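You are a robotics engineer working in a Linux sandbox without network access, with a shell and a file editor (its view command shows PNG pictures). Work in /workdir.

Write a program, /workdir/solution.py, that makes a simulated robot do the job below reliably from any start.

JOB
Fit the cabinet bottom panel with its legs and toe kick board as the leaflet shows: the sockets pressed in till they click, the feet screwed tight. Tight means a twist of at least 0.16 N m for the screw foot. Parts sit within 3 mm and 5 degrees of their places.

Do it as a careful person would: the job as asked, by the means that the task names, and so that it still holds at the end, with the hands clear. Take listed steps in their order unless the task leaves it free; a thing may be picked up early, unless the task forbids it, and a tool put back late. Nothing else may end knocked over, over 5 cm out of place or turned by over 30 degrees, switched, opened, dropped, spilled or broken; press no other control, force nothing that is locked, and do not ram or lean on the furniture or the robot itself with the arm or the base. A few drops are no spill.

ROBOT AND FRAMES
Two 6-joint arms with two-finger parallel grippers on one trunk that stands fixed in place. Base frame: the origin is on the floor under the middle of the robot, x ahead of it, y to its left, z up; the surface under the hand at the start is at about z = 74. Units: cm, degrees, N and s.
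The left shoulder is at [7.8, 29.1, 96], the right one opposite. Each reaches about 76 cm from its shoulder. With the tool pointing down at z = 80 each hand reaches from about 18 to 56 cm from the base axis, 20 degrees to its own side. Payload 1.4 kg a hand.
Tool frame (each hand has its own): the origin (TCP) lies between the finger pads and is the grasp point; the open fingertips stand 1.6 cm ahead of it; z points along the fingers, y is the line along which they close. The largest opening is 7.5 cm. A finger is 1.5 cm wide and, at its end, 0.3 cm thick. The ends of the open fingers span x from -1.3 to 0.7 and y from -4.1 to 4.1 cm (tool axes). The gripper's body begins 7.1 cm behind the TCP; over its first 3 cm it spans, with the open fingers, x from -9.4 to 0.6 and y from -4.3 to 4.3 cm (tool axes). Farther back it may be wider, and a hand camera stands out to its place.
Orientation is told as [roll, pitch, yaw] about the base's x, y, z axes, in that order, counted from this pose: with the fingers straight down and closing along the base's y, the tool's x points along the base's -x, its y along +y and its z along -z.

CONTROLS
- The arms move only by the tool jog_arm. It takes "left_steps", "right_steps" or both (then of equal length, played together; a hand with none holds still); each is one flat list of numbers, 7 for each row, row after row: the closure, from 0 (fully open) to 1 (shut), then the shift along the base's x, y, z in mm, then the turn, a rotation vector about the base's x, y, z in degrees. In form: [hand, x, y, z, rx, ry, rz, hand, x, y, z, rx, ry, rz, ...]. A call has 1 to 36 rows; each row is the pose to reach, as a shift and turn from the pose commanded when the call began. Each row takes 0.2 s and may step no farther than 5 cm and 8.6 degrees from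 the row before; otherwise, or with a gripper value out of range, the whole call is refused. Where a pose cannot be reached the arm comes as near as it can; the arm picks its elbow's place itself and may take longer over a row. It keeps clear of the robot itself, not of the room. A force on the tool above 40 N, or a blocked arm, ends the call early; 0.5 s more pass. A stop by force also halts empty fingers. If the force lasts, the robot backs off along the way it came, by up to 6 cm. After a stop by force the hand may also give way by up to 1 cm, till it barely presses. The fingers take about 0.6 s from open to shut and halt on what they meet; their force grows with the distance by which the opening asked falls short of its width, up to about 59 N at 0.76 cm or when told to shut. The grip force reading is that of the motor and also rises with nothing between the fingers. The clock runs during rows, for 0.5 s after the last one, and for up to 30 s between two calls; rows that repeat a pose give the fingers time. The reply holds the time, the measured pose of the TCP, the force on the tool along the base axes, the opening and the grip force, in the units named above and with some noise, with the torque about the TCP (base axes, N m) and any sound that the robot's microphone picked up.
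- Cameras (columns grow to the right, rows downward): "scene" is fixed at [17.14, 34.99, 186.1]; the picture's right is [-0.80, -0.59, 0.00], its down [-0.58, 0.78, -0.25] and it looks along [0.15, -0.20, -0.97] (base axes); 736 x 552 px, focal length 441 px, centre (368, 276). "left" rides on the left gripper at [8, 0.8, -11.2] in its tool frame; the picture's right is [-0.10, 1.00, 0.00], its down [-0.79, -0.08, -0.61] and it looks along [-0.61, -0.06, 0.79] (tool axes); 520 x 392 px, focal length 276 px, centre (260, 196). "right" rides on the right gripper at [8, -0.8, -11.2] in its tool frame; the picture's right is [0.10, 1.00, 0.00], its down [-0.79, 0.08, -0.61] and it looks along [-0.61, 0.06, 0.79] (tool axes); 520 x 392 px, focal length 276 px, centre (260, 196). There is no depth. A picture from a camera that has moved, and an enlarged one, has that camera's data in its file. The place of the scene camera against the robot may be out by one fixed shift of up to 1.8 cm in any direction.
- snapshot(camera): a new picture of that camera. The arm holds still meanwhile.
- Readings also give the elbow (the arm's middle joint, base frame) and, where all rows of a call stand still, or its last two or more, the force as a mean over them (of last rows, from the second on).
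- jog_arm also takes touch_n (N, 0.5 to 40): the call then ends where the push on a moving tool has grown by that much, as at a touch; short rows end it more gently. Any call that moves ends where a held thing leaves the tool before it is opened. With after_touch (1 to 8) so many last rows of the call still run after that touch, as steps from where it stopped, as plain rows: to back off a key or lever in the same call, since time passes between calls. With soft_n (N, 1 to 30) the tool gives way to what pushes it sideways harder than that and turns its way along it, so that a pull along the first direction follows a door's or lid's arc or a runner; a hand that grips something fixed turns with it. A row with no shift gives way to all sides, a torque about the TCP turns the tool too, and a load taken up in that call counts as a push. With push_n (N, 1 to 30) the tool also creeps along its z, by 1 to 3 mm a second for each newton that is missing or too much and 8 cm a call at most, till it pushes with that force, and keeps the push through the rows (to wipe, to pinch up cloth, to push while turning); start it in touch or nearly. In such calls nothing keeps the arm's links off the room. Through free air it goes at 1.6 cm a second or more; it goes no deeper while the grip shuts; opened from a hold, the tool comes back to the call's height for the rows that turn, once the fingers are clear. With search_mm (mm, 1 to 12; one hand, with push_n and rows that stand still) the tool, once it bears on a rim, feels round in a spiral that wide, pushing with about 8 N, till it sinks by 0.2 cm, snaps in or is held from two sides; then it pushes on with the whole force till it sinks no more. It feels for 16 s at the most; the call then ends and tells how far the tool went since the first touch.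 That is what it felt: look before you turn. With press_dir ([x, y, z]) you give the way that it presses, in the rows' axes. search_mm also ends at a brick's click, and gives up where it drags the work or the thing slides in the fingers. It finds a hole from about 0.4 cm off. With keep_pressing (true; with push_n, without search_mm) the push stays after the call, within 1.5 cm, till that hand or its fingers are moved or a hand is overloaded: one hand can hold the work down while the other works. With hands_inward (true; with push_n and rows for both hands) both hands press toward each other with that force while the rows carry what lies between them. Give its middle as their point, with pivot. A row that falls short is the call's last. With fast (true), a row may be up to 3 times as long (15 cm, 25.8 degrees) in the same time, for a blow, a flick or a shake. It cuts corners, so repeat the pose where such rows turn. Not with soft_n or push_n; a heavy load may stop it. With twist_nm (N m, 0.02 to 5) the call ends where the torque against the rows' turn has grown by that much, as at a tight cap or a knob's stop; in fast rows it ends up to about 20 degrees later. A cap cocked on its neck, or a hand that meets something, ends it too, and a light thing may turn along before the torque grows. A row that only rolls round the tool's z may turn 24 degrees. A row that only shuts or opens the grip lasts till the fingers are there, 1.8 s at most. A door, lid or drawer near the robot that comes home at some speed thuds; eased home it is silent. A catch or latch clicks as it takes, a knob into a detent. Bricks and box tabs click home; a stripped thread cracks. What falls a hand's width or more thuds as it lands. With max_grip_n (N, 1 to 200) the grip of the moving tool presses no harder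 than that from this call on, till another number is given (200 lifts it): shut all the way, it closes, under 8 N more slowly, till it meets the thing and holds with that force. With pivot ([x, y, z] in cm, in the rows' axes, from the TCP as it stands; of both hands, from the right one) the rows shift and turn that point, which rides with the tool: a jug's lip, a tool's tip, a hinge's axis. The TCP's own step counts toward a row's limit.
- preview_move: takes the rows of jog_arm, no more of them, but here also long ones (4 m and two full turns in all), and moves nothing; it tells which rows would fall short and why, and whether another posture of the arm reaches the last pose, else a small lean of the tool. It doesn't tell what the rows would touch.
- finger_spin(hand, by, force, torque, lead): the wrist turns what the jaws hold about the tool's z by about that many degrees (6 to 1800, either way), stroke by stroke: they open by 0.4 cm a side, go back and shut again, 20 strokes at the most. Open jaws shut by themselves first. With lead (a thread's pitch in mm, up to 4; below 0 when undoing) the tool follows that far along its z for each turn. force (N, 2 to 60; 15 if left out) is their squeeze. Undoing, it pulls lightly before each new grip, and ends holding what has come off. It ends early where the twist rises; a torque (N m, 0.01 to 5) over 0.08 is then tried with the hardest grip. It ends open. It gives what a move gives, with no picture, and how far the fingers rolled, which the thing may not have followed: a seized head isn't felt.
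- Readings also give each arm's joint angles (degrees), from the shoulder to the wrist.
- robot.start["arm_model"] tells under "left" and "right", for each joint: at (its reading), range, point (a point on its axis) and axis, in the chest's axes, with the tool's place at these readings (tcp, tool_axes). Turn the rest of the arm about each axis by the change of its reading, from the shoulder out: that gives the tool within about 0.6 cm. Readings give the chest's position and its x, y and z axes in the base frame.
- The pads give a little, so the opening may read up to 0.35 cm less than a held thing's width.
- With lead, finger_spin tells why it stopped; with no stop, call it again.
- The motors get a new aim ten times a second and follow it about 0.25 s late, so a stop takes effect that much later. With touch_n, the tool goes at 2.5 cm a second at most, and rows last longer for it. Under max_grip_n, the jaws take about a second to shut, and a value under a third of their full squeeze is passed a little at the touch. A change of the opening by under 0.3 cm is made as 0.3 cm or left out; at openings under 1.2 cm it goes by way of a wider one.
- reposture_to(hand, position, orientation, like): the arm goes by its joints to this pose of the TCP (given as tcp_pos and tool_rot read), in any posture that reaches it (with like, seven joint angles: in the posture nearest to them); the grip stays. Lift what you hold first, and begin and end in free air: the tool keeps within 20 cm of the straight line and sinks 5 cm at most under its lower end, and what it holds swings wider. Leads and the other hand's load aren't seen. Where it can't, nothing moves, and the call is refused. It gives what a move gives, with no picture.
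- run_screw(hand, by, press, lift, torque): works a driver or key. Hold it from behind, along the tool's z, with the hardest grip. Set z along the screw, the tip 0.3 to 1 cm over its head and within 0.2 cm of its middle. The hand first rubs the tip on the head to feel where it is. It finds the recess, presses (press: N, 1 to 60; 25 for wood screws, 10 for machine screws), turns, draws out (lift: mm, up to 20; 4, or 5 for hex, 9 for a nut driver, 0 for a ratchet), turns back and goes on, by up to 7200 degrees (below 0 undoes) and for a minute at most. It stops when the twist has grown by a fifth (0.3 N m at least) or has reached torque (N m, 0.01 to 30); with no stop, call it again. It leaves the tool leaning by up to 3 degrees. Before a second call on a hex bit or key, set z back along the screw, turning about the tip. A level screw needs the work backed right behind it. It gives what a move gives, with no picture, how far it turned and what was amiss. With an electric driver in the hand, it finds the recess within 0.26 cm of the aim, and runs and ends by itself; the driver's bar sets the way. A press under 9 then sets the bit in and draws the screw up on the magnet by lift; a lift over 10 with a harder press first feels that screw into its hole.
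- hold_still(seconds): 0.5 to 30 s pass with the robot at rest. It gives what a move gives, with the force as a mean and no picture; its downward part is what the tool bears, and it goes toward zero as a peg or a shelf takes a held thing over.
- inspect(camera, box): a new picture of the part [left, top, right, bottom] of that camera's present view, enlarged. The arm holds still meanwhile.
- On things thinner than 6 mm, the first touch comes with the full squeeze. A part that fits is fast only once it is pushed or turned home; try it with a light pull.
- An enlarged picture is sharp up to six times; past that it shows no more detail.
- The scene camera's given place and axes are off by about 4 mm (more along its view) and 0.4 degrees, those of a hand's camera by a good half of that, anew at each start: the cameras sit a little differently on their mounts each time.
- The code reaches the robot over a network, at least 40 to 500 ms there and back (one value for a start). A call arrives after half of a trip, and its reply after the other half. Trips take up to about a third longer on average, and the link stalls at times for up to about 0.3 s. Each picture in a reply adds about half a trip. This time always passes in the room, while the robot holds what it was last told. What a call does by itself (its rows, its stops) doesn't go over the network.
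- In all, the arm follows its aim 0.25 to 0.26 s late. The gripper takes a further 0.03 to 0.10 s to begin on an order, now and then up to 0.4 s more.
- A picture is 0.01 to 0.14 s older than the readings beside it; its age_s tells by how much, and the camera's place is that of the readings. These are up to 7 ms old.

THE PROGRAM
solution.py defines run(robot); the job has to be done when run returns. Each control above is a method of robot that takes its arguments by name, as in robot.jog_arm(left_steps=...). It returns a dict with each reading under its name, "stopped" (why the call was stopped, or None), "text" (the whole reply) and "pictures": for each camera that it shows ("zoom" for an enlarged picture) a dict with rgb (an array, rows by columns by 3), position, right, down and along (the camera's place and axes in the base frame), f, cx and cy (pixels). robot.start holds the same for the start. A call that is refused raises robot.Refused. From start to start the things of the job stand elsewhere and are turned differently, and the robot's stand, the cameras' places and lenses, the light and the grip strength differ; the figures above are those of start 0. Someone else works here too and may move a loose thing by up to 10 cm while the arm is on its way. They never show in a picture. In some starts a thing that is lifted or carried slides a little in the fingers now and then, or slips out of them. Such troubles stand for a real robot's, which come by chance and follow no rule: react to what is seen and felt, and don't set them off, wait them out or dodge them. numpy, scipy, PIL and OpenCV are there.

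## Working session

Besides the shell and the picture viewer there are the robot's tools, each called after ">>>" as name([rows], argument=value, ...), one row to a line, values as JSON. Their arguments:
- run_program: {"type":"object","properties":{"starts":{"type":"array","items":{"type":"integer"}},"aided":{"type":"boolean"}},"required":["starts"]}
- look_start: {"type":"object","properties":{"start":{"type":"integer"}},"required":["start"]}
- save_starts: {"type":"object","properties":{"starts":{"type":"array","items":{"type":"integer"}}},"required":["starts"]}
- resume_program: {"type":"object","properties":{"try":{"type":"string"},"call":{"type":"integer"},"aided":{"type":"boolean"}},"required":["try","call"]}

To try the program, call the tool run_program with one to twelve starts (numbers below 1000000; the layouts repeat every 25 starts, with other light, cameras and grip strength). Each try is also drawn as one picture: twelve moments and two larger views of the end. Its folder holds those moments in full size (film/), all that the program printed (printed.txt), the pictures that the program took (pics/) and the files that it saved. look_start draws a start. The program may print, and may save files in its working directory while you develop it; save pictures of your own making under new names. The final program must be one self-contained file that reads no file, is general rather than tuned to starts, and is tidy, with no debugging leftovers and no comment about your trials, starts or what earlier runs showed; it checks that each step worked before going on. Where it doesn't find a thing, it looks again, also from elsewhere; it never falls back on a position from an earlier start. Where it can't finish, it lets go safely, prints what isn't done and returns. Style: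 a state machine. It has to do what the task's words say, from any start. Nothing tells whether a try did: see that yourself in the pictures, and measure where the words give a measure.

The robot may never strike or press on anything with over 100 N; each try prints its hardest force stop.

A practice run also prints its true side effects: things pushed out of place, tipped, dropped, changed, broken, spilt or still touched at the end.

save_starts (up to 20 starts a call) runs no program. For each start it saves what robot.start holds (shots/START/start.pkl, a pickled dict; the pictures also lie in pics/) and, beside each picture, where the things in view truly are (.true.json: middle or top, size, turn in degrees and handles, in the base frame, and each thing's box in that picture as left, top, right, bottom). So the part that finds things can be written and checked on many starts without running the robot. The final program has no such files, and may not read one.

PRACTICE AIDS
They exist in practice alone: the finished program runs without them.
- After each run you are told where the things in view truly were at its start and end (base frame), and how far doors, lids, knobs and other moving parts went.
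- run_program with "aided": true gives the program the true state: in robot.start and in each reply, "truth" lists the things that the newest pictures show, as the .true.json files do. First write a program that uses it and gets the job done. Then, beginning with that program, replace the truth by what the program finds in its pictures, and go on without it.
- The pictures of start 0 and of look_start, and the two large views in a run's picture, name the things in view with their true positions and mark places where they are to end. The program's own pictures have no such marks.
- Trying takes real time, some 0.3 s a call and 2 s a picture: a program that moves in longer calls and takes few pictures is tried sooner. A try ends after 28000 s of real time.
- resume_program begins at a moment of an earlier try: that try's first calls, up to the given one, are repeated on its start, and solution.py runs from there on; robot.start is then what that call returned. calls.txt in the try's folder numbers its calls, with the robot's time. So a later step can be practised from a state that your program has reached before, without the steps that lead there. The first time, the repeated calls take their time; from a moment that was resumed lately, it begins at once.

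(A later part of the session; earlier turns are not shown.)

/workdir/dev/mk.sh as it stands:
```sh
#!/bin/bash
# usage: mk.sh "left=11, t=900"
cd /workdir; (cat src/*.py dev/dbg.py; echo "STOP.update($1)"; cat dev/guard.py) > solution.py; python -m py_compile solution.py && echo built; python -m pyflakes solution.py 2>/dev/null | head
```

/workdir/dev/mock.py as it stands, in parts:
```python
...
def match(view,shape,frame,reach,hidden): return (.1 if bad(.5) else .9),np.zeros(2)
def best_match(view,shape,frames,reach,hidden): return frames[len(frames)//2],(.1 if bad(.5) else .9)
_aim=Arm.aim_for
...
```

```bash
cd /workdir && cat src/00_head.py src/25_parts.py src/20_shapes.py; cat dev/dbg.py dev/guard.py dev/lib.py
```

```text
"""Fits the cabinet bottom panel with its sockets, legs, clips, feet and toe kick board.

Units: cm, degrees, N.  Poses are 4 x 4 matrices in the base frame.
"""
import itertools
from collections import namedtuple
from enum import Enum

import cv2
import numpy as np
from scipy.ndimage import map_coordinates
from scipy.optimize import least_squares
from scipy.spatial import ConvexHull
from scipy.spatial.transform import Rotation

TABLE_Z = 74.0
PANEL_Z = TABLE_Z + 1.8
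UP = np.array([0.0, 0.0, 1.0])


FRONT_X, REAR_X, LEG_Y, PEG_X, EYE_X, PIN_Y = -4.8, 7.0, 10.5, 1.8, 3.5, 1.9
STATIONS = [(x, y) for x in (REAR_X, FRONT_X) for y in (LEG_Y, -LEG_Y)]

PANEL = Shape('white', [Solid(rectangle(22, 30), -0.01, 0, holes=[
    Solid(outline, -0.01, 0) for outline in [np.array([[-9.42, 0], [-6.85, -1.8], [-6.85, 1.8]])]
    + [circle(0.54, x, y + peg, 12) for x, y in STATIONS for peg in (-PEG_X, PEG_X)]])], 0.6)
SOCKET = Shape('black', [Solid(rectangle(5.6, 4.4, corner=0.8), 1.0, 1.8),
                         Solid(circle(1.95), 1.8, 3.6, holes=[Solid(rectangle(1.9, 1.9), 1.9, 3.6)])]
               + [Solid(circle(0.5, x, sides=16), 0.1, 1.0) for x in (-PEG_X, PEG_X)])
LEG = Shape('black', [Solid(rectangle(1.5, 1.5), 0, 0.15, rectangle(1.78, 1.78)), Solid(rectangle(1.78, 1.78), 0.15, 1.6),
                      Solid(circle(1.5), 1.6, 7.6, holes=[Solid(circle(0.92, sides=24), 5.0, 7.6)])])
CLIP = Shape('orange', [Solid(circle(2.0), 0, 1.6, holes=[Solid(circle(1.55), 0, 1.6)]),
                        Solid(circle(0.9, EYE_X, sides=24), 0, 1.6, holes=[Solid(circle(0.45, EYE_X, sides=16), 0, 1.6)]),
                        Solid(rectangle(0.8, 0.8, 2.3), 0, 1.6)])
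FOOT = Shape('grey', [Solid(circle(0.87, sides=16), 0, 1.85), Solid(circle(2.3), 1.85, 3.17),
                      Solid(circle(2.3), 3.17, 3.3, circle(2.16))])
BOARD = Shape('brown', [Solid(rectangle(30, 1.2), 0, 9.6)], 0.35)


def fingertips(width):
    """The ends of both fingers in the tool frame."""
    return Shape('black', [Solid(rectangle(3.7, 0.95, -1.25, side * (width / 2 + 0.475)), -2.0, 1.5,
                                 rectangle(1.1, 0.3, 0.05, side * (width / 2 + 0.15))) for side in (1, -1)])


def gripper_body(width):
    """The roots of the fingers and the rails in the tool frame."""
    roots = [Solid(rectangle(10, 2.5, -4.4, side * (width / 2 + 1.25)), -5.1, -2.0,
                   rectangle(3.8, 1.0, -1.3, side * (width / 2 + 0.5))) for side in (1, -1)]
    return Shape('black', roots + [Solid(rectangle(10, width + 5, -4.4), -6.8, -5.1),
                                   Solid(rectangle(10, 8.8, -4.4), -11, -6.3)], 5)


SOCKET_HOLDER = Shape('pink', [Solid(rectangle(15, 16.5), 0, 1.8, holes=[
    Solid(circle(0.55, x, y + peg, 12), 0.8, 1.8) for x in (-4, 4) for y in (-4.25, 4.25) for peg in (-PEG_X, PEG_X)])], 0.6)
LEG_HOLDER = Shape('pink', [Solid(rectangle(29, 15), 0, 1.8, holes=[
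    Solid(outline, 0.2, 1.8) for y in (-4, 4) for outline in (
        circle(0.95, -11.7, y, 16), circle(0.95, -3.9, y, 16), rectangle(1.9, 1.9, 3.6, y), rectangle(1.9, 1.9, 10.6, y))])], 0.6)
LUMP = Shape('wood', [Solid(circle(7.5, sides=12), 0, 2.4)], 5)
BRACKETS = Shape('black', [Solid(rectangle(1.5, 2.1, x, 1.65), 4.3, 5.4) for x in (-LEG_Y, LEG_Y)])
PINS = Shape('white', [Solid(circle(0.4, x, PIN_Y, 12), 2.8, 4.3) for x in (-LEG_Y, LEG_Y)])
SLAB = Shape('white', [Solid(rectangle(22.2, 30, -0.1), -1.8, 0)], 5)
LEAFLET = Shape('white', [Solid(rectangle(0.3, 42), 0, 29.7)], 1)
STAND = Shape('black', [Solid(rectangle(24.4, 86, 4), 80, 89.5), Solid(circle(4, -2, sides=8), 89.5, 190)]
              + [Solid(circle(5.5, 6, y, 8), 89.5, 100) for y in (-30, 30)], 20)
UNSEEN = Shape('white', [Solid(rectangle(200, 200, 70), -2, 9), Solid(rectangle(100, 200, 71), 0, 26)], 50)

# A way to hold a part: the width between the pads, the point of the pads that lies on its axis, how high that is
# at the least, how low the fingertips may reach, what it costs, the headings that fit (None: any), where along
# the part's x, and how much wider the fingers open for it.
Hold = namedtuple('Hold', 'width pad height floor cost headings along play', defaults=(None, 0, 1.8))
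DEEP_PAD, MID_PAD, TIP_PAD, VERY_TIPS, PAST_TIPS = (-1.0, -1.0), (-0.5, 0.1), (-0.15, 0.9), (0, 1.35), (0, 1.95)
# A kind of thing: how many there are, the turn after which it looks the same, the leans at which it can rest,
# what shows of it in a holder and how deep it sinks there, how high over its seat it arrives, its weight,
# its holds, and those that are only for tight spots.
Kind = namedtuple('Kind', 'name shape count period leans sunk depth rise weight holds spare_holds',
                  defaults=([('x', 0)], None, 0, 0, 0, [], []))
SOCKETS = Kind('socket', SOCKET, 4, 180, [('x', 0), ('x', 30), ('x', 98), ('y', 115), ('x', 180)],
               Shape('black', SOCKET.solids[:2]), 1.0, 2.2, 0.35,
               [Hold(3.9, TIP_PAD, 2.6, 2.0, 0), Hold(4.4, TIP_PAD, 1.4, -9, 1.5, (0, 180))],
               [Hold(3.9, TIP_PAD, 3.0, 2.0, 1), Hold(3.9, VERY_TIPS, 3.1, 2.0, 5)])
LEGS = Kind('leg', LEG, 4, 0, [('x', 0), ('x', 90), ('x', 180)], Shape('black', LEG.solids[2:]), 1.6, 2.8, 0.45,
            [Hold(3.0, MID_PAD, 4.4, 0, 0), Hold(3.0, MID_PAD, 6.0, 0, 0.4),
             Hold(3.0, TIP_PAD, 4.2, 0, 0.6), Hold(3.0, TIP_PAD, 6.2, 0, 0.9)],
            [Hold(3.0, TIP_PAD, 2.5, 0, 2), Hold(3.0, TIP_PAD, 6.9, 0, 2), Hold(3.0, PAST_TIPS, 4.5, 0, 2)])
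CLIPS = Kind('clip', CLIP, 2, 360, [('x', 0), ('x', 90)], None, 0, 7.2, 0.1, [Hold(4.0, TIP_PAD, 0.8, 0.2, 0)],
             [Hold(1.8, TIP_PAD, 0.8, 0.2, 4, along=EYE_X)])
FEET = Kind('foot', FOOT, 4, 0, [('x', 0), ('x', 52), ('x', 90), ('x', 180)], Shape('grey', FOOT.solids[1:]), 1.6, 2.8, 0.3,
            [Hold(4.7, MID_PAD, 2.55, -9, 0), Hold(4.7, TIP_PAD, 2.55, 1.8, 0.2)],
            [Hold(4.7, TIP_PAD, 2.9, -9, 1), Hold(4.7, VERY_TIPS, 2.9, -9, 5)])
BOARDS = Kind('board', BOARD, 1, 180, rise=3.0, weight=2.6,
              holds=[Hold(1.2, DEEP_PAD, 8.4, 0, abs(along) / 2, (0, 180), along) for along in (0, -2.5, 2.5)],
              spare_holds=[Hold(1.2, DEEP_PAD, 8.4, 0, 4, (0, 180), along) for along in (-6, 6)])
HOLDERS = [Kind('leg holder', LEG_HOLDER, 1, 180), Kind('socket holder', SOCKET_HOLDER, 1, 180)]
ASSEMBLY = Shape('black', [Solid(circle(2.4, x, y, 12), 0, 10.4) for x, y in STATIONS], 5)


# ---------------------------------------------------------------- shapes

def circle(radius, x=0.0, y=0.0, sides=32):
    angle = (np.arange(sides) + 0.5) * 2 * np.pi / sides
    return np.c_[np.cos(angle), np.sin(angle)] * radius / np.cos(np.pi / sides) ** 0.5 + [x, y]


def rectangle(length, width, x=0.0, y=0.0, corner=0.0):
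    signs = np.array([[1, 1], [-1, 1], [-1, -1], [1, -1]])
    middles = signs * [length / 2 - corner, width / 2 - corner] + [x, y]
    return np.repeat(middles, 5, 0) + circle(corner, sides=20) if corner else middles


class Solid:
    """A convex outline drawn out from z = low to high, maybe tapered or with holes."""

    def __init__(self, outline, low, high, top=None, holes=()):
        top = outline if top is None else top
        self.low = np.c_[outline, np.full(len(outline), low)]
        self.high = np.c_[top, np.full(len(top), high)]
        self.corners = np.r_[self.low, self.high]
        self.sides = unit(np.cross(np.roll(self.low, -1, 0) - self.low, self.high - self.low))
        self.normals = np.r_[self.sides, [UP, -UP]]
        self.offsets = np.r_[(self.sides * self.low).sum(1), high, -low]
        self.holes = holes

    def edges(self):
        """Start, end and the normals of the two faces of every edge."""
        ups = np.tile(UP, (len(self.low), 1))
        yield self.low, np.roll(self.low, -1, 0), -ups, self.sides
        yield self.high, np.roll(self.high, -1, 0), ups, self.sides
        yield self.low, self.high, np.roll(self.sides, 1, 0), self.sides
        for hole in self.holes:
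            ups = np.tile(UP, (len(hole.low), 1))
            for rim, face, own in ((hole.high, ups, self.high), (hole.low, -ups, self.low)):
                if abs(rim[0, 2] - own[0, 2]) < 1e-3:
                    yield rim, np.roll(rim, -1, 0), face, -hole.sides

    def span(self, eye, rays):
        """Where rays from the eye enter and leave the solid."""
        slope = rays @ self.normals.T
        at = (self.offsets - self.normals @ eye) / np.where(abs(slope) < 1e-9, 1e-9, slope)
        return np.where(slope < 0, at, 0).max(1), np.where(slope >= 0, at, 1e6).min(1)

    def thickness(self, eye, rays, reach):
        """How much material the rays pass within their reach."""
        enter, leave = self.span(eye, rays)
        leave = np.minimum(leave, reach)
        total = np.maximum(leave - enter, 0)
        for hole in self.holes:
            start, end = hole.span(eye, rays)
            total -= np.maximum(np.minimum(end, leave) - np.maximum(start, enter), 0)
        return total


class Shape:
    """Solids of one colour, with sample points along their edges."""

    def __init__(self, colour, solids, spacing=0.25):
        self.colour, self.solids = colour, solids
        self.corners = np.concatenate([solid.corners for solid in solids])
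        self.middle = (self.corners.min(0) + self.corners.max(0)) / 2
        self.size = np.ptp(self.corners, axis=0)
        start, end, first, second = map(np.concatenate, zip(*(e for solid in solids for e in solid.edges())))
        count = np.maximum(np.round(norm(end - start) / spacing), 1).astype(int)
        edge = np.repeat(np.arange(len(count)), count)
        share = np.concatenate([(np.arange(n) + 0.5) / n for n in count])
        self.points = start[edge] + share[:, None] * (end - start)[edge]
        self.tangents = unit(end - start)[edge]
        self.first, self.second = first[edge], second[edge]
        self.creased = (self.first * self.second).sum(1) < 0.6

    def blocks(self, eye, points, reach):
        rays = unit(points - eye)
        return sum(solid.thickness(eye, rays, reach) for solid in self.solids) > 0.008

    def seen_from(self, eye):
        """Visible edge points, their outward directions, and which of them lie on the outline."""
        rays = unit(self.points - eye)
        first, second = (self.first * rays).sum(1) < 0, (self.second * rays).sum(1) < 0
        keep = np.flatnonzero((first != second) | (first & second & self.creased))
        keep = keep[~self.blocks(eye, self.points[keep], norm(self.points[keep] - eye) - 0.03)]
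        points = self.points[keep]
        outward = unit(np.cross(self.tangents[keep], rays[keep]))
        outward *= np.sign((outward * (self.first + self.second)[keep]).sum(1))[:, None]
        return points, outward, ~self.blocks(eye, points + 0.1 * outward, 1e6)

    def resting(self, axes, place):
        """The pose with these axes, its middle over place and its lowest point at place's height."""
        frame = pose(axes=axes)
        corners = apply(frame, self.corners)
        return shifted(frame, np.asarray(place) - np.r_[apply(frame, self.middle)[:2], corners[:, 2].min()])


# ---- development aids
import os, pickle, time
np.set_printoptions(precision=2, suppress=True, linewidth=200)
_LOG = None
CLOCK = {'t': 0, 'n': 0}
def debug(*a):
    global _LOG
    if os.path.exists('src'):
        return print(*a)
    if _LOG is None:
        _LOG = open('out.txt', 'w')
    print('[%d %.0f]' % (CLOCK['n'], CLOCK['t']), *a, file=_LOG, flush=True)
class Spy:
    def __init__(s, robot):
        s._r = robot; s.start = robot.start; s.Refused = robot.Refused; s.last = robot.start
    def __getattr__(s, name):
        def call(**k):
            r = getattr(s._r, name)(**k); CLOCK['n'] += 1; CLOCK['t'] = r.get('time_s', CLOCK['t']); s.last = r
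            if r.get('truth') is not None and 'pictures' in r and r['pictures']: s.truth = CLOCK['truth'] = r['truth']
            extra = {a: b for a, b in r.items() if not a.startswith(('left', 'right', 'chest', 'text', 'time_s', 'pictures', 'truth', 'both')) and b is not None}
            extra = {a: b for a, b in extra.items() if 'joints allow' not in a and not a.startswith(('stopped in', 'stops so'))}
            if extra and name not in ('snapshot', 'inspect'): debug('   reply', name, extra)
            return r
        return call
def keep(tag, view, items, hidden=None):
    "saves an overlay picture"
    if os.path.exists('src'): return
    im = (255 * (view.rgb / 255) ** .6).astype('uint8')[..., ::-1].copy()
    hidden = view.hidden if hidden is None else hidden
    im[(hidden > 0) & (cv2.erode(hidden, np.ones((3, 3), 'uint8')) == 0)] = (255, 120, 0)
    k = 2 if im.shape[1] < 600 else 1.5
    im = cv2.resize(im, None, fx=k, fy=k, interpolation=cv2.INTER_CUBIC)
    for sh, T in items:
        P, _, ol = sh.seen_from(apply(inv(T), view.eye))
        for p, s in zip(view.project(apply(T, P)) * k - .5, ol):
            if abs(p).max() < 5000: cv2.circle(im, tuple(int(x) for x in p * 8), 7, (0, 0, 255) if s else (0, 255, 0), -1, cv2.LINE_AA, 3)
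    cv2.imwrite('k%04d_%s.jpg' % (CLOCK['n'], tag), im, [1, 85])
    if tag in STOP.get('views', ()):
        names = {id(v): n for n, v in globals().items() if isinstance(v, Shape)}; names.update({id(k.sunk): k.name + ' sunk' for k in ALL_KINDS.values()})
        stash('V' + tag, dict(frame=view.frame, focal=view.focal, centre=view.centre, white=view.white, rgb=view.rgb.astype('uint8'), hidden=np.packbits(view.hidden), mask=np.packbits(hidden), items=[(names.get(id(s)), T) for s, T in items], truth=CLOCK.get('truth')))
def stash(tag, obj):
    if not os.path.exists('src'): pickle.dump(obj, open('s%04d_%s.pkl' % (CLOCK['n'], tag), 'wb'))
def why_short(arm, path, width, load, obstacles):
    tools = np.array([true_tool(arm.side, joints, arm.errors) for joints in path])
    points, radii = robot_points(arm.side, tools, width)
    if load is not None:
        points, radii = np.concatenate([points, apply(tools, load)], 1), np.r_[radii, np.zeros(len(load))]
    things = obstacles.supports + obstacles.others
    gaps = clearance(points, radii, things, table=True); k = 1 + gaps[1:-1].argmin()
    names = {id(v): n for n, v in globals().items() if isinstance(v, Shape)}
    g = min((float(clearance(points[k], radii, [t])), names.get(id(t[0]), '?')) for t in things)
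    ball = np.argmin(clearance(points[k][:, None], radii[:, None], things))
    return 'k%d gap %.1f ends %.1f %.1f %s ball %d at %s' % (k, gaps[k], gaps[0], gaps[-1], g[1], ball, points[k][ball])
TRUE_NAMES = {'leg socket': 'socket', 'plinth leg': 'leg', 'kick clip': 'clip', 'screw foot': 'foot', 'toe kick board': 'board', 'leg holder': 'leg holder', 'socket holder': 'socket holder', 'cabinet bottom panel': 'panel'}
ALL_KINDS = {k.name: k for k in [SOCKETS, LEGS, CLIPS, FEET, BOARDS] + HOLDERS}
def truth_of(job, part, frame=None):
    T = getattr(job.robot, 'truth', None) or []
    mid = apply(part.frame if frame is None else frame, part.kind.shape.middle)
    mine = [t for t in T if TRUE_NAMES.get(t['name']) == part.kind.name]
    if not mine: return ''
    t = min(mine, key=lambda t: norm(np.array(t['centre']) - mid)); P = [p for p in T if p['name'].startswith('cab')]
    return 'TRUE %s yaw %s tilt %s' % (t['centre'], t['yaw'], t['tilt']) + (' panel %s %s' % (P[0]['centre'][:2], P[0]['yaw']) if P else '')
def truth_all(job):
    T = getattr(job.robot, 'truth', None) or []
    return 'TRUE ' + ' '.join('%s %s %s' % (t['name'][-5:], t['centre'], t['yaw']) for t in T if t['name'] in ('kick clip', 'toe kick board', 'cabinet bottom panel'))
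def show_world(job, views):
    w = job.world
    for p in w.loose: debug('  W', p.kind.name, p.middle, 'yaw %.0f lean %.0f' % (yaw_of(p.frame), lean_of(p.frame)), p.sunk)
    debug('  missing', {k: w.missing(v) for k, v in ALL_KINDS.items() if w.missing(v)})
    if views: keep('world', views[-1], [t for p in w.loose for t in p.things] + [(PANEL, w.panel)] + w.fixtures[1:])
    if not w.fitted: stash('W', (w.panel, [(p.kind.name, p.frame, p.sunk) for p in w.loose], w.fixtures[1][1], w.table))
def _part(p): return dict(vars(p), kind=p.kind.name)
def _unpart(d):
    p = Part(ALL_KINDS[d['kind']], d['frame']); vars(p).update(d); p.kind = ALL_KINDS[d['kind']]; return p
class Enough(BaseException): pass
STOP = {}
def checkpoint(job, state):
    if state is State.CHOOSE:
        w = job.world
        stash('J', dict(arms=[{k: v for k, v in vars(a).items() if k != 'robot'} for a in job.arms], scene=(job.scene.correction, job.scene.white),
                        panel=w.panel, grid=w.grid, table=w.table, leaflet=w.fixtures[1][1], loose=[_part(p) for p in w.loose],
                        fitted={k: _part(p) for k, p in w.fitted.items()}, left=len(job.steps), lumps=[T for _, T in w.lumps], steps=[(k.name, s) for k, s in job.steps], arm=job.arms.index(job.arm), clock=dict(CLOCK)))
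        if len(job.steps) <= STOP.get('left', -1): raise Enough()
    if CLOCK['t'] > STOP.get('t', 1e9) or job.setbacks > STOP.get('setbacks', 99): raise Enough()
def revive(robot, f):
    D = pickle.load(open(f, 'rb')); job = Job(robot)
    for a, d in zip(job.arms, D['arms']): vars(a).update(d); a.ordered = d.get('ordered', a.aim)
    job.scene.correction, job.scene.white = D['scene']; w = job.world = World(D['panel']); w.grid, w.table = D['grid'], D['table']
    w.fixtures[1] = (LEAFLET, D['leaflet']); w.loose = [_unpart(p) for p in D['loose']]; w.fitted = {k: _unpart(p) for k, p in D['fitted'].items()}
    w.lumps = [(LUMP, T) for T in D.get('lumps', [])]; job.steps = [(ALL_KINDS[k], s) for k, s in D['steps']] if 'steps' in D else job.steps[len(job.steps) - D['left']:]; job.arm = job.arms[D['arm']]; job.calibrated = list(job.arms); CLOCK.update(D['clock'])
    return job
def _experiments():
    if STOP.get('noscrew'):
        def screw(self):
            self.steps.pop(0); return State.CHOOSE
        Job.screw = screw
    if STOP.get('steps'): STEPS[:] = [STEPS[k] for k in STOP['steps']]
    if STOP.get('again'):
        plain = Job.verify_board
        def verify_board(self):
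            state = plain(self)
            if not self.steps and STOP['again']:
                STOP['again'] -= 1; self.steps.append((BOARDS, 2)); self.world.loose.append(self.world.fitted.pop(('board', 2)))
                self.part.examined, self.part.read_from, self.part.set_downs = False, [], 1
            return state
        Job.verify_board = verify_board
def run(robot):
    import traceback, glob
    _experiments()
    robot = Spy(robot); t0 = time.process_time()
    try:
        if STOP.get('resume'): revive(robot, STOP['resume']).run(State.CHOOSE)
        else: Job(robot).run()
    except Enough: print('stopped early')
    except Exception: debug(traceback.format_exc()); print('EXC', traceback.format_exc()[-200:])
    debug('cpu %.0f' % (time.process_time() - t0))
import os,glob,json,pickle,sys,time
os.chdir('/workdir'); sys.path.insert(0,'tmp')
for _f in sorted(glob.glob('src/*.py')): exec(compile(open(_f).read(),_f,'exec'))
np.set_printoptions(precision=2,suppress=True,linewidth=170)
from mont import mont
def load(f):
    d=json.load(open(f[:-4]+'.json')); d['rgb']=cv2.imread(f)[...,::-1].copy(); return d
def guess_white(rgb):
    im=rgb.reshape(-1,3).astype(float)+1; a=np.log(im[:,0]/im[:,1]);b=np.log(im[:,2]/im[:,1])
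    wood=(b<-.2)&(b>-.55)&(a>.02)&(a<.25)&(im.mean(1)>55)
    return np.percentile(im[wood],60,axis=0)/(np.exp([.18,0,-.33])*.70)
def overlay(view,items,k=2,box=None,gam=.6,hidden=None):
    im=(255*(view.rgb/255)**gam).astype('uint8')[...,::-1].copy()
    if hidden is not None: im[hidden>0,0]=160
    o=np.zeros(2)
    if box is not None:
        o=np.array(box[:2],int); im=cv2.warpAffine(im,np.float32([[1,0,-o[0]],[0,1,-o[1]]]),(int(box[2]-box[0]),int(box[3]-box[1])))
    im=cv2.resize(im,None,fx=k,fy=k,interpolation=cv2.INTER_CUBIC)
    for sh,T in items:
        P,_,ol=sh.seen_from(apply(inv(T),view.eye))
        for p,s in zip((view.project(apply(T,P))-o)*k-.5,ol):
            if abs(p).max()<5000: cv2.circle(im,tuple(int(x) for x in p*8),7,(0,0,255) if s else (0,255,0),-1,cv2.LINE_AA,3)
    return im
def crop(view,sh,T,size=380,pad=1.25,**k):
    uv=view.project(apply(T,sh.corners)); c=(uv.min(0)+uv.max(0))/2; r=int(np.ptp(uv,axis=0).max()*pad/2)+2
    c=c.astype(int); return cv2.resize(overlay(view,[(sh,T)],size/(2*r),[c[0]-r,c[1]-r,c[0]+r,c[1]+r],**k),(size,size))
exec(open('dev/dbg.py').read())
```

```bash
cd /workdir && cat src/40_arm.py src/10_geometry.py
```

```text
# ---------------------------------------------------------------- the arms

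FINGERS_DOWN = np.diag([-1.0, 1.0, -1.0])
JOINT_LOW = np.array([-148, -88, 25, -88, 2, -118.0])
JOINT_HIGH = np.array([173, 118, 175, 88, 178, 118.0])
JOINT_POINTS = np.array([[0, 0, 0], [2, 0, 0], [2, 0, 26.4], [26.5, 0, 32.4], [26.5, 0, 25], [26.5, 0, 25]])
STIFFNESS = np.radians([80, 80, 80, 10, 10, 10])        # N m per degree
DEAD_BAND = 0.28                                        # degrees that friction holds a joint off its aim
LOAD_SHARE = 0.42                                       # of the links' give, what a push at the hand brings out
FULL_OPENING = 7.5
# What the readings miss: joint offsets, give of the links (degrees per N m), place of the base, camera mount.
ERROR_MEAN = np.r_[np.zeros(6), 0.07, 0.07, 0.07, 0.55, 0.7, 0.6, np.zeros(12)]
ERROR_SPREAD = np.r_[[2.0] * 6, 0.01, 0.1, 0.1, 0.3, 0.3, 0.01, [1.5] * 3, 0.2, 0.2, 0.6, [0.04] * 3, [0.25] * 3]


class Setback(Exception):
    """A step did not go as planned."""


def tool_axes(heading, tilt=0):
    """Fingers down, then swung out by tilt toward the heading."""
    return rot_about('z', heading) @ rot_about('y', -np.asarray(tilt)) @ FINGERS_DOWN


def shoulder(side):
    return np.array([6.0, 30.0 * side, 96.0])


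def joints_for(side, tools):
    """The six joint angles that bring the tool to each pose; out of reach the elbow is straight."""
    wrist = (tools @ [-4.4, 0, -16.63, 1])[..., :3] - shoulder(side)
    ahead, fingers = unit(wrist * [1, 1, 0]), tools[..., :3, 2]
    across = np.cross(UP, ahead)
    pitch = np.arctan2((fingers * ahead).sum(-1), fingers[..., 2]) % (2 * np.pi)
    out, up = (wrist * ahead).sum(-1) - 2 - 7.4 * np.sin(pitch), wrist[..., 2] - 7.4 * np.cos(pitch)
    upper, fore, reach = 26.4, np.hypot(24.5, 6), np.hypot(out, up)
    raised = np.arccos(np.clip((upper ** 2 + reach ** 2 - fore ** 2) / (2 * upper * reach), -1, 1))
    bent = np.arccos(np.clip((upper ** 2 + fore ** 2 - reach ** 2) / (2 * upper * fore), -1, 1))
    lift, elbow = np.pi / 2 - np.arctan2(up, out) - raised, np.pi - bent + np.arctan2(6, 24.5)
    hinge = np.cross(np.sin(pitch)[..., None] * ahead + np.cos(pitch)[..., None] * UP, across)
    back = -tools[..., :3, 0]
    roll = np.arctan2(-(np.cross(hinge, back) * fingers).sum(-1), (hinge * back).sum(-1))
    swing = np.arcsin(np.clip((fingers * across).sum(-1), -1, 1))
    return np.degrees(np.stack([-side * np.arctan2(wrist[..., 1], wrist[..., 0]), lift, elbow,
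                                pitch - lift - elbow, np.pi / 2 + side * swing, side * roll], -1))


def unstretched(joints, least):
    """Draws the hand in till the elbow has this bend at least; near a straight elbow the force readings run wild."""
    return joints + np.maximum(least - joints[..., 2:3], 0) * np.array([0, -0.49, 1, -0.51, 0, 0])


def joint_margin(joints):
    return np.minimum(joints - JOINT_LOW, JOINT_HIGH - joints).min(-1)


def linkage(side, joints):
    """The tool's pose, and a point and the direction of each joint's axis."""
    axes = np.array([[0, 0, -side], [0, 1, 0], [0, 1, 0], [0, 1, 0], [side, 0, 0], [0, 0, side]], float)
    frame, points, directions = pose(shoulder(side)), [], []
    for point, axis, turned in zip(JOINT_POINTS, axes, rot(axes * (joints - [0, 0, 90, 90, 90, 0])[:, None])):
        points.append(apply(frame, point))
        directions.append(frame[:3, :3] @ axis)
        frame = frame @ pose(point - turned @ point, turned)
    return frame @ pose([22.1, 0, 8.37], FINGERS_DOWN), np.array(points), np.array(directions)


def jacobian(side, joints, point):
    """Joint torques (N m) for each unit of force (N) at a point and of torque."""
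    _, points, directions = linkage(side, joints)
    return np.c_[np.cross(directions, point - points) / 100, directions]


def weight_torques(side, joints):
    tool, points, directions = linkage(side, joints)
    links = [((points[1] + points[2]) / 2, 1.2, 1), ((points[2] + points[3]) / 2, 0.9, 2),
             (points[4], 0.4, 3), (apply(tool, [-4, 0, -10]), 0.7, 5)]
    return sum((np.cross(middle - points, -0.0981 * mass * UP) * directions).sum(1) * (np.arange(6) <= last)
               for middle, mass, last in links)


def true_tool(side, joints, errors, load=0.0):
    """Where the tool really is at these joint readings, while the joints bear down with load (N m)."""
    bent = joints + errors[:6] + errors[6:12] * (weight_torques(side, joints) - LOAD_SHARE * load)
    return nudged(np.eye(4), errors[12:18]) @ linkage(side, bent)[0]


class Arm:
    """One arm with its gripper and camera: knows its true pose and moves it."""

    def __init__(self, robot, name):
        self.robot, self.name, self.side = robot, name, 1 if name == 'left' else -1
        self.errors, self.mount, self.white = ERROR_MEAN.copy(), np.eye(4), None
        self.closure, self.weight, self.parked, self.aim_known, self.heard = 0.0, 0.0, False, False, ''
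        self.take(robot.start)
        self.aim = self.ordered = self.joints

    def take(self, reply):
        axes = Rotation.from_euler('xyz', reply[self.name + '_tool_rot'], degrees=True).as_matrix() @ FINGERS_DOWN
        self.reading = pose(reply[self.name + '_tcp_pos'], axes)
        self.joints = joints_for(self.side, self.reading)
        self.width, self.twist = reply[self.name + '_grip_width'], reply[self.name + '_wrist_torque'][2]
        self.heard += str(reply.get('heard') or '')
        if reply.get('stopped'):
            self.aim, self.ordered, self.aim_known = self.joints, self.joints, False

    @property
    def load(self):
        """The torques with which the joints press on something, beyond their friction."""
        lag = self.aim - self.joints
        return STIFFNESS * (lag - np.clip(lag, -DEAD_BAND, DEAD_BAND))

    @property
    def tool(self):
        return true_tool(self.side, self.joints, self.errors, self.load)

    @property
    def lagging(self):
        lag = step_between(self.reading, linkage(self.side, self.aim)[0])
        return norm(lag[:3]) > 1.3 or norm(lag[3:]) > 3

    def pressing(self):
        """The force with which the tool presses down."""
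        slopes = jacobian(self.side, self.joints, self.reading[:3, 3])
        return -np.linalg.lstsq(slopes[:, :3], self.load, rcond=None)[0][2]

    def joints_near(self, tools):
        """The joint readings for tool poses, but for the give of the links."""
        return joints_for(self.side, inv(nudged(np.eye(4), self.errors[12:18])) @ tools) - self.errors[:6]

    def joints_at(self, tool):
        """The joint readings at which the tool really has this pose."""
        joints = self.joints_near(tool)
        return unstretched(joints - self.errors[6:12] * weight_torques(self.side, joints), JOINT_LOW[2] + 1)

    def aim_for(self, tool, force, point):
        """The joint aims at which the tool has this pose while it presses with a force at a point."""
        joints = self.joints_at(tool)
        torques = jacobian(self.side, joints + self.errors[:6], point)[:, :3] @ force
        return joints + torques * (1 / STIFFNESS + LOAD_SHARE * self.errors[6:12])

    def order_for(self, aim):
        """The joint angles to ask for, so that the weight in the hand brings the arm down to this aim."""
        return aim + self.weight * jacobian(self.side, aim, linkage(self.side, aim)[0][:3, 3])[:, 2] / STIFFNESS

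    def strides(self, path):
        """For each step along a path of joint angles: the tool's shift, its swing, and the turn of lift or elbow."""
        poses = [linkage(self.side, joints)[0] for joints in path]
        steps = np.array([step_between(a, b) for a, b in zip(poses, poses[1:])])
        return np.c_[norm(steps[:, :3]), norm(steps[:, 3:]), abs(np.diff(path, axis=0))[:, 1:3].max(1)]

    def play(self, aims, joint_step=90.0, **options):
        """Runs through joint aims, a row or more each; returns why it was stopped, if it was."""
        self.parked = False
        widest, done = 25 if options.get('fast') else 8.5, 0
        orders = [self.ordered, *map(self.order_for, aims)]
        counts = (self.strides(orders) / [0.54 * widest, 0.96 * widest, joint_step]).max(1).astype(int) + 1
        aims, orders = (np.concatenate([path[:1]] + [np.linspace(a, b, n + 1)[1:] for a, b, n in zip(path, path[1:], counts)])
                        for path in ([self.aim, *aims], orders))
        poses = [linkage(self.side, order)[0] for order in orders]
        while done < len(poses) - 1:
            rows = [np.zeros(6)]
            for tool in poses[done + 1:done + 37]:
                row = step_between(poses[done], tool)
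                if len(rows) > 1 and (norm(row[3:]) > 170 or norm(row[3:] - rows[-1][3:]) > widest):
                    break
                rows.append(row)
            steps = [float(x) for row in rows[1:] for x in (self.closure, *10 * row[:3], *row[3:])]
            reply = self.robot.jog_arm(**{self.name + '_steps': steps}, **options)
            done += len(rows) - 1
            self.aim, self.ordered = aims[done], orders[done]
            self.take(reply)
            if reply['stopped']:
                return reply['stopped']
        return None

    def paced(self, path, shift, swing):
        """Rows of at most this shift and swing along a path of joint aims from the present one, eased at both ends."""
        path = np.array([self.aim, *path])
        fine = np.concatenate([np.linspace(a, b, int(abs(b - a).max() / 4) + 2)[1:] for a, b in zip(path, path[1:])])
        fine = np.r_[path[:1], fine]
        length = np.r_[0, np.cumsum((self.strides(fine) / [shift, swing, 1.7 * shift]).max(1) + 1e-6)]
        for count in itertools.count(1):
            row = np.arange(count)
            strides = np.minimum(1, np.minimum(1.8 * (row + 1), 0.3 * (count - row) ** 2) / shift)
            if strides.sum() >= length[-1]:
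                marks = np.cumsum(strides) / strides.sum() * length[-1]
                return list(np.stack([np.interp(marks, length, column) for column in fine.T], -1))

    def follow(self, path, shift=4.0, swing=7.5):
        """Moves through free air along joint readings, the last of them landed with friction allowed for."""
        before = path[max(len(path) - 3, 0)] if len(path) > 1 else self.joints
        last = path[-1] + np.clip(path[-1] - before, -0.6 * DEAD_BAND, 0.6 * DEAD_BAND)
        stopped = self.play(self.paced([*path[:-1], last], shift, swing), **({'fast': True} if swing > 8 else {}))
        if stopped:
            raise Setback(f'the {self.name} arm was stopped: {stopped}')

    def line(self, *tools):
        """Moves the tool along straight lines."""
        path = []
        for start, end in zip([self.tool, *tools], tools):
            step = step_between(start, end)
            count = int(max(norm(step[:3]) / 2, norm(step[3:]) / 10)) + 1
            path += [self.joints_at(nudged(start, step * (k + 1) / count)) for k in range(count)]
        self.follow(path, 2.0)

    def reposture(self, joints):
        """Goes straight to these joint readings, which also makes the aim known again."""
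        order = self.order_for(joints)
        tool = linkage(self.side, order)[0]
        angles = Rotation.from_matrix(tool[:3, :3] @ FINGERS_DOWN).as_euler('xyz', degrees=True)
        reply = self.robot.reposture_to(hand=self.name, position=tool[:3, 3].tolist(), orientation=angles.tolist(),
                                        like=np.insert(joints, 2, 0).tolist())
        self.aim, self.ordered, self.aim_known = joints, order, True
        self.take(reply)

    def settle(self):
        """After a stop the robot's aim is only roughly known; this sets it anew."""
        if not self.aim_known:
            self.reposture(self.aim)

    @property
    def parking(self):
        return pose([8, 55 * self.side, 100], tool_axes(85 * self.side))

    def open_to(self, width):
        """Sets the opening for the next move."""
        self.closure = float(np.clip(1 - width / FULL_OPENING, 0, 1))

    def work_fingers(self, width):
        self.open_to(width)
        self.play([self.aim] * 2)

    def view_of(self, picture):
        """A picture of the hand's camera with its true pose, and the gripper marked as hiding things."""
        tool = self.tool
        view = View(picture, self.white, tool @ nudged(np.eye(4), self.errors[18:]) @ self.mount @ inv(self.reading))
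        grow = int(0.2 * view.pixels_per_cm(tool[:3, 3]))
        view.hidden = (view.mask([(fingertips(self.width), tool)], grow // 2 + 1)
                       | view.mask([(gripper_body(self.width), tool)], grow * 2))
        return view

    def mark_in(self, view):
        """Marks what this arm hides in the view of another camera."""
        joints = apply(nudged(np.eye(4), self.errors[12:18]), linkage(self.side, self.joints + self.errors[:6])[1])
        links = np.linspace(joints[1:4], joints[2:5], 10).reshape(-1, 3)
        hand, radii = hand_points(self.width)
        for point, radius in zip(np.r_[links, apply(self.tool, hand)], np.r_[np.full(len(links), 6.5), radii + 1.2]):
            cv2.circle(view.hidden, view.project(point).astype(int).tolist(), int(radius * view.pixels_per_cm(point)), 1, -1)

    def look(self):
        return self.view_of(self.robot.snapshot(camera=self.name)['pictures'][self.name])

    def zoom(self, view, point, span):
        """An enlarged picture about span (cm) high round a point of the present view."""
        return self.view_of(self.robot.inspect(camera=self.name, box=view.box(point, span))['pictures']['zoom'])


# ---------------------------------------------------------------- geometry

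def rot(vector):
    """Rotation matrices from rotation vectors."""
    vector = np.asarray(vector, float)
    return Rotation.from_rotvec(vector.reshape(-1, 3), degrees=True).as_matrix().reshape(vector.shape + (3,))


def rot_about(axis, angle):
    return rot(np.asarray(angle, float)[..., None] * np.eye(3)['xyz'.index(axis)])


def rotvec(matrix):
    return Rotation.from_matrix(matrix).as_rotvec(degrees=True)


def pose(place=(0, 0, 0), axes=np.eye(3)):
    place, axes = np.asarray(place, float), np.asarray(axes, float)
    out = np.zeros(np.broadcast_shapes(place.shape[:-1], axes.shape[:-2]) + (4, 4))
    out[..., :3, :3], out[..., :3, 3], out[..., 3, 3] = axes, place, 1
    return out


def turn(axis, angle):
    return pose(axes=rot_about(axis, angle))


def inv(frame):
    return np.linalg.inv(frame)


def apply(frame, points):
    """Points of a frame (or of each of several frames) in the outer frame."""
    points = np.asarray(points, float)
    if frame.ndim == 2:
        return points @ frame[:3, :3].T + frame[:3, 3]
    return points @ frame[..., :3, :3].swapaxes(-1, -2) + frame[..., None, :3, 3]


def shifted(frame, shift):
    return pose(shift) @ frame


def nudged(frame, step):
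    """A pose shifted by step[:3] and turned about its own origin by step[3:]."""
    return pose(frame[:3, 3] + step[:3], rot(step[3:]) @ frame[:3, :3])


def step_between(start, end):
    return np.r_[end[:3, 3] - start[:3, 3], rotvec(end[:3, :3] @ start[:3, :3].T)]


def unit(vector):
    return vector / (np.linalg.norm(vector, axis=-1, keepdims=True) + 1e-12)


def norm(vector):
    return np.linalg.norm(vector, axis=-1)


def yaw_of(frame):
    return np.degrees(np.arctan2(frame[1, 0], frame[0, 0]))


def lean_of(frame):
    return np.degrees(np.arccos(np.clip(frame[2, 2], -1, 1)))


def wrapped(angle, period=360):
    return (angle + period / 2) % period - period / 2


def ramp(value, zero, one):
    return np.clip((value - zero) / (one - zero), 0, 1)
```

```bash
cd /workdir && sed -i 's/return frames\[len(frames)\/\/2\],/return frames[0 if len(frames)>30 else len(frames)\/\/2],/' dev/mock.py && export OMP_NUM_THREADS=1 && (time python dev/mock.py runs/022_start1/s0049_J.pkl 1 0 > tmp/m1.out 2>&1 &) ; time python dev/mock.py runs/022_start1/s0049_J.pkl 2 0.08 > tmp/m2.out 2>&1; sleep 5; tail -n 8 tmp/m1.out tmp/m2.out
```

```text
==> tmp/m1.out <==
All parts are fitted.
{'CHOOSE': 26, 'APPROACH': 16, 'GRASP': 16, 'CARRY': 16, 'LINE_UP': 15, 'ENTER': 15, 'PRESS_HOME': 15, 'VERIFY': 14, 'READ_TENON': 4, 'SCREW': 4, 'MEASURE_BOARD': 1, 'SET_DOWN': 1, 'VERIFY_BOARD': 1, 'FINISH': 1, 'DONE': 1} 0

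==> tmp/m2.out <==
All parts are fitted.
{'CHOOSE': 28, 'APPROACH': 16, 'GRASP': 16, 'CARRY': 16, 'LINE_UP': 17, 'ENTER': 17, 'PRESS_HOME': 15, 'VERIFY': 14, 'READ_TENON': 4, 'RECOVER': 2, 'SCREW': 5, 'MEASURE_BOARD': 2, 'SET_DOWN': 1, 'VERIFY_BOARD': 1, 'FINISH': 1, 'DONE': 1} 2
real	0m24.116s
user	0m22.072s
sys	0m1.595s

real	0m25.878s
user	0m23.890s
sys	0m1.661s
```

```bash
cd /workdir && sh dev/mk.sh "noscrew=1, steps=[2,3,6,7,8,9,12,13,14], again=1, t=800, setbacks=6, views=('pick','board','measure')"
```

```text
built
```

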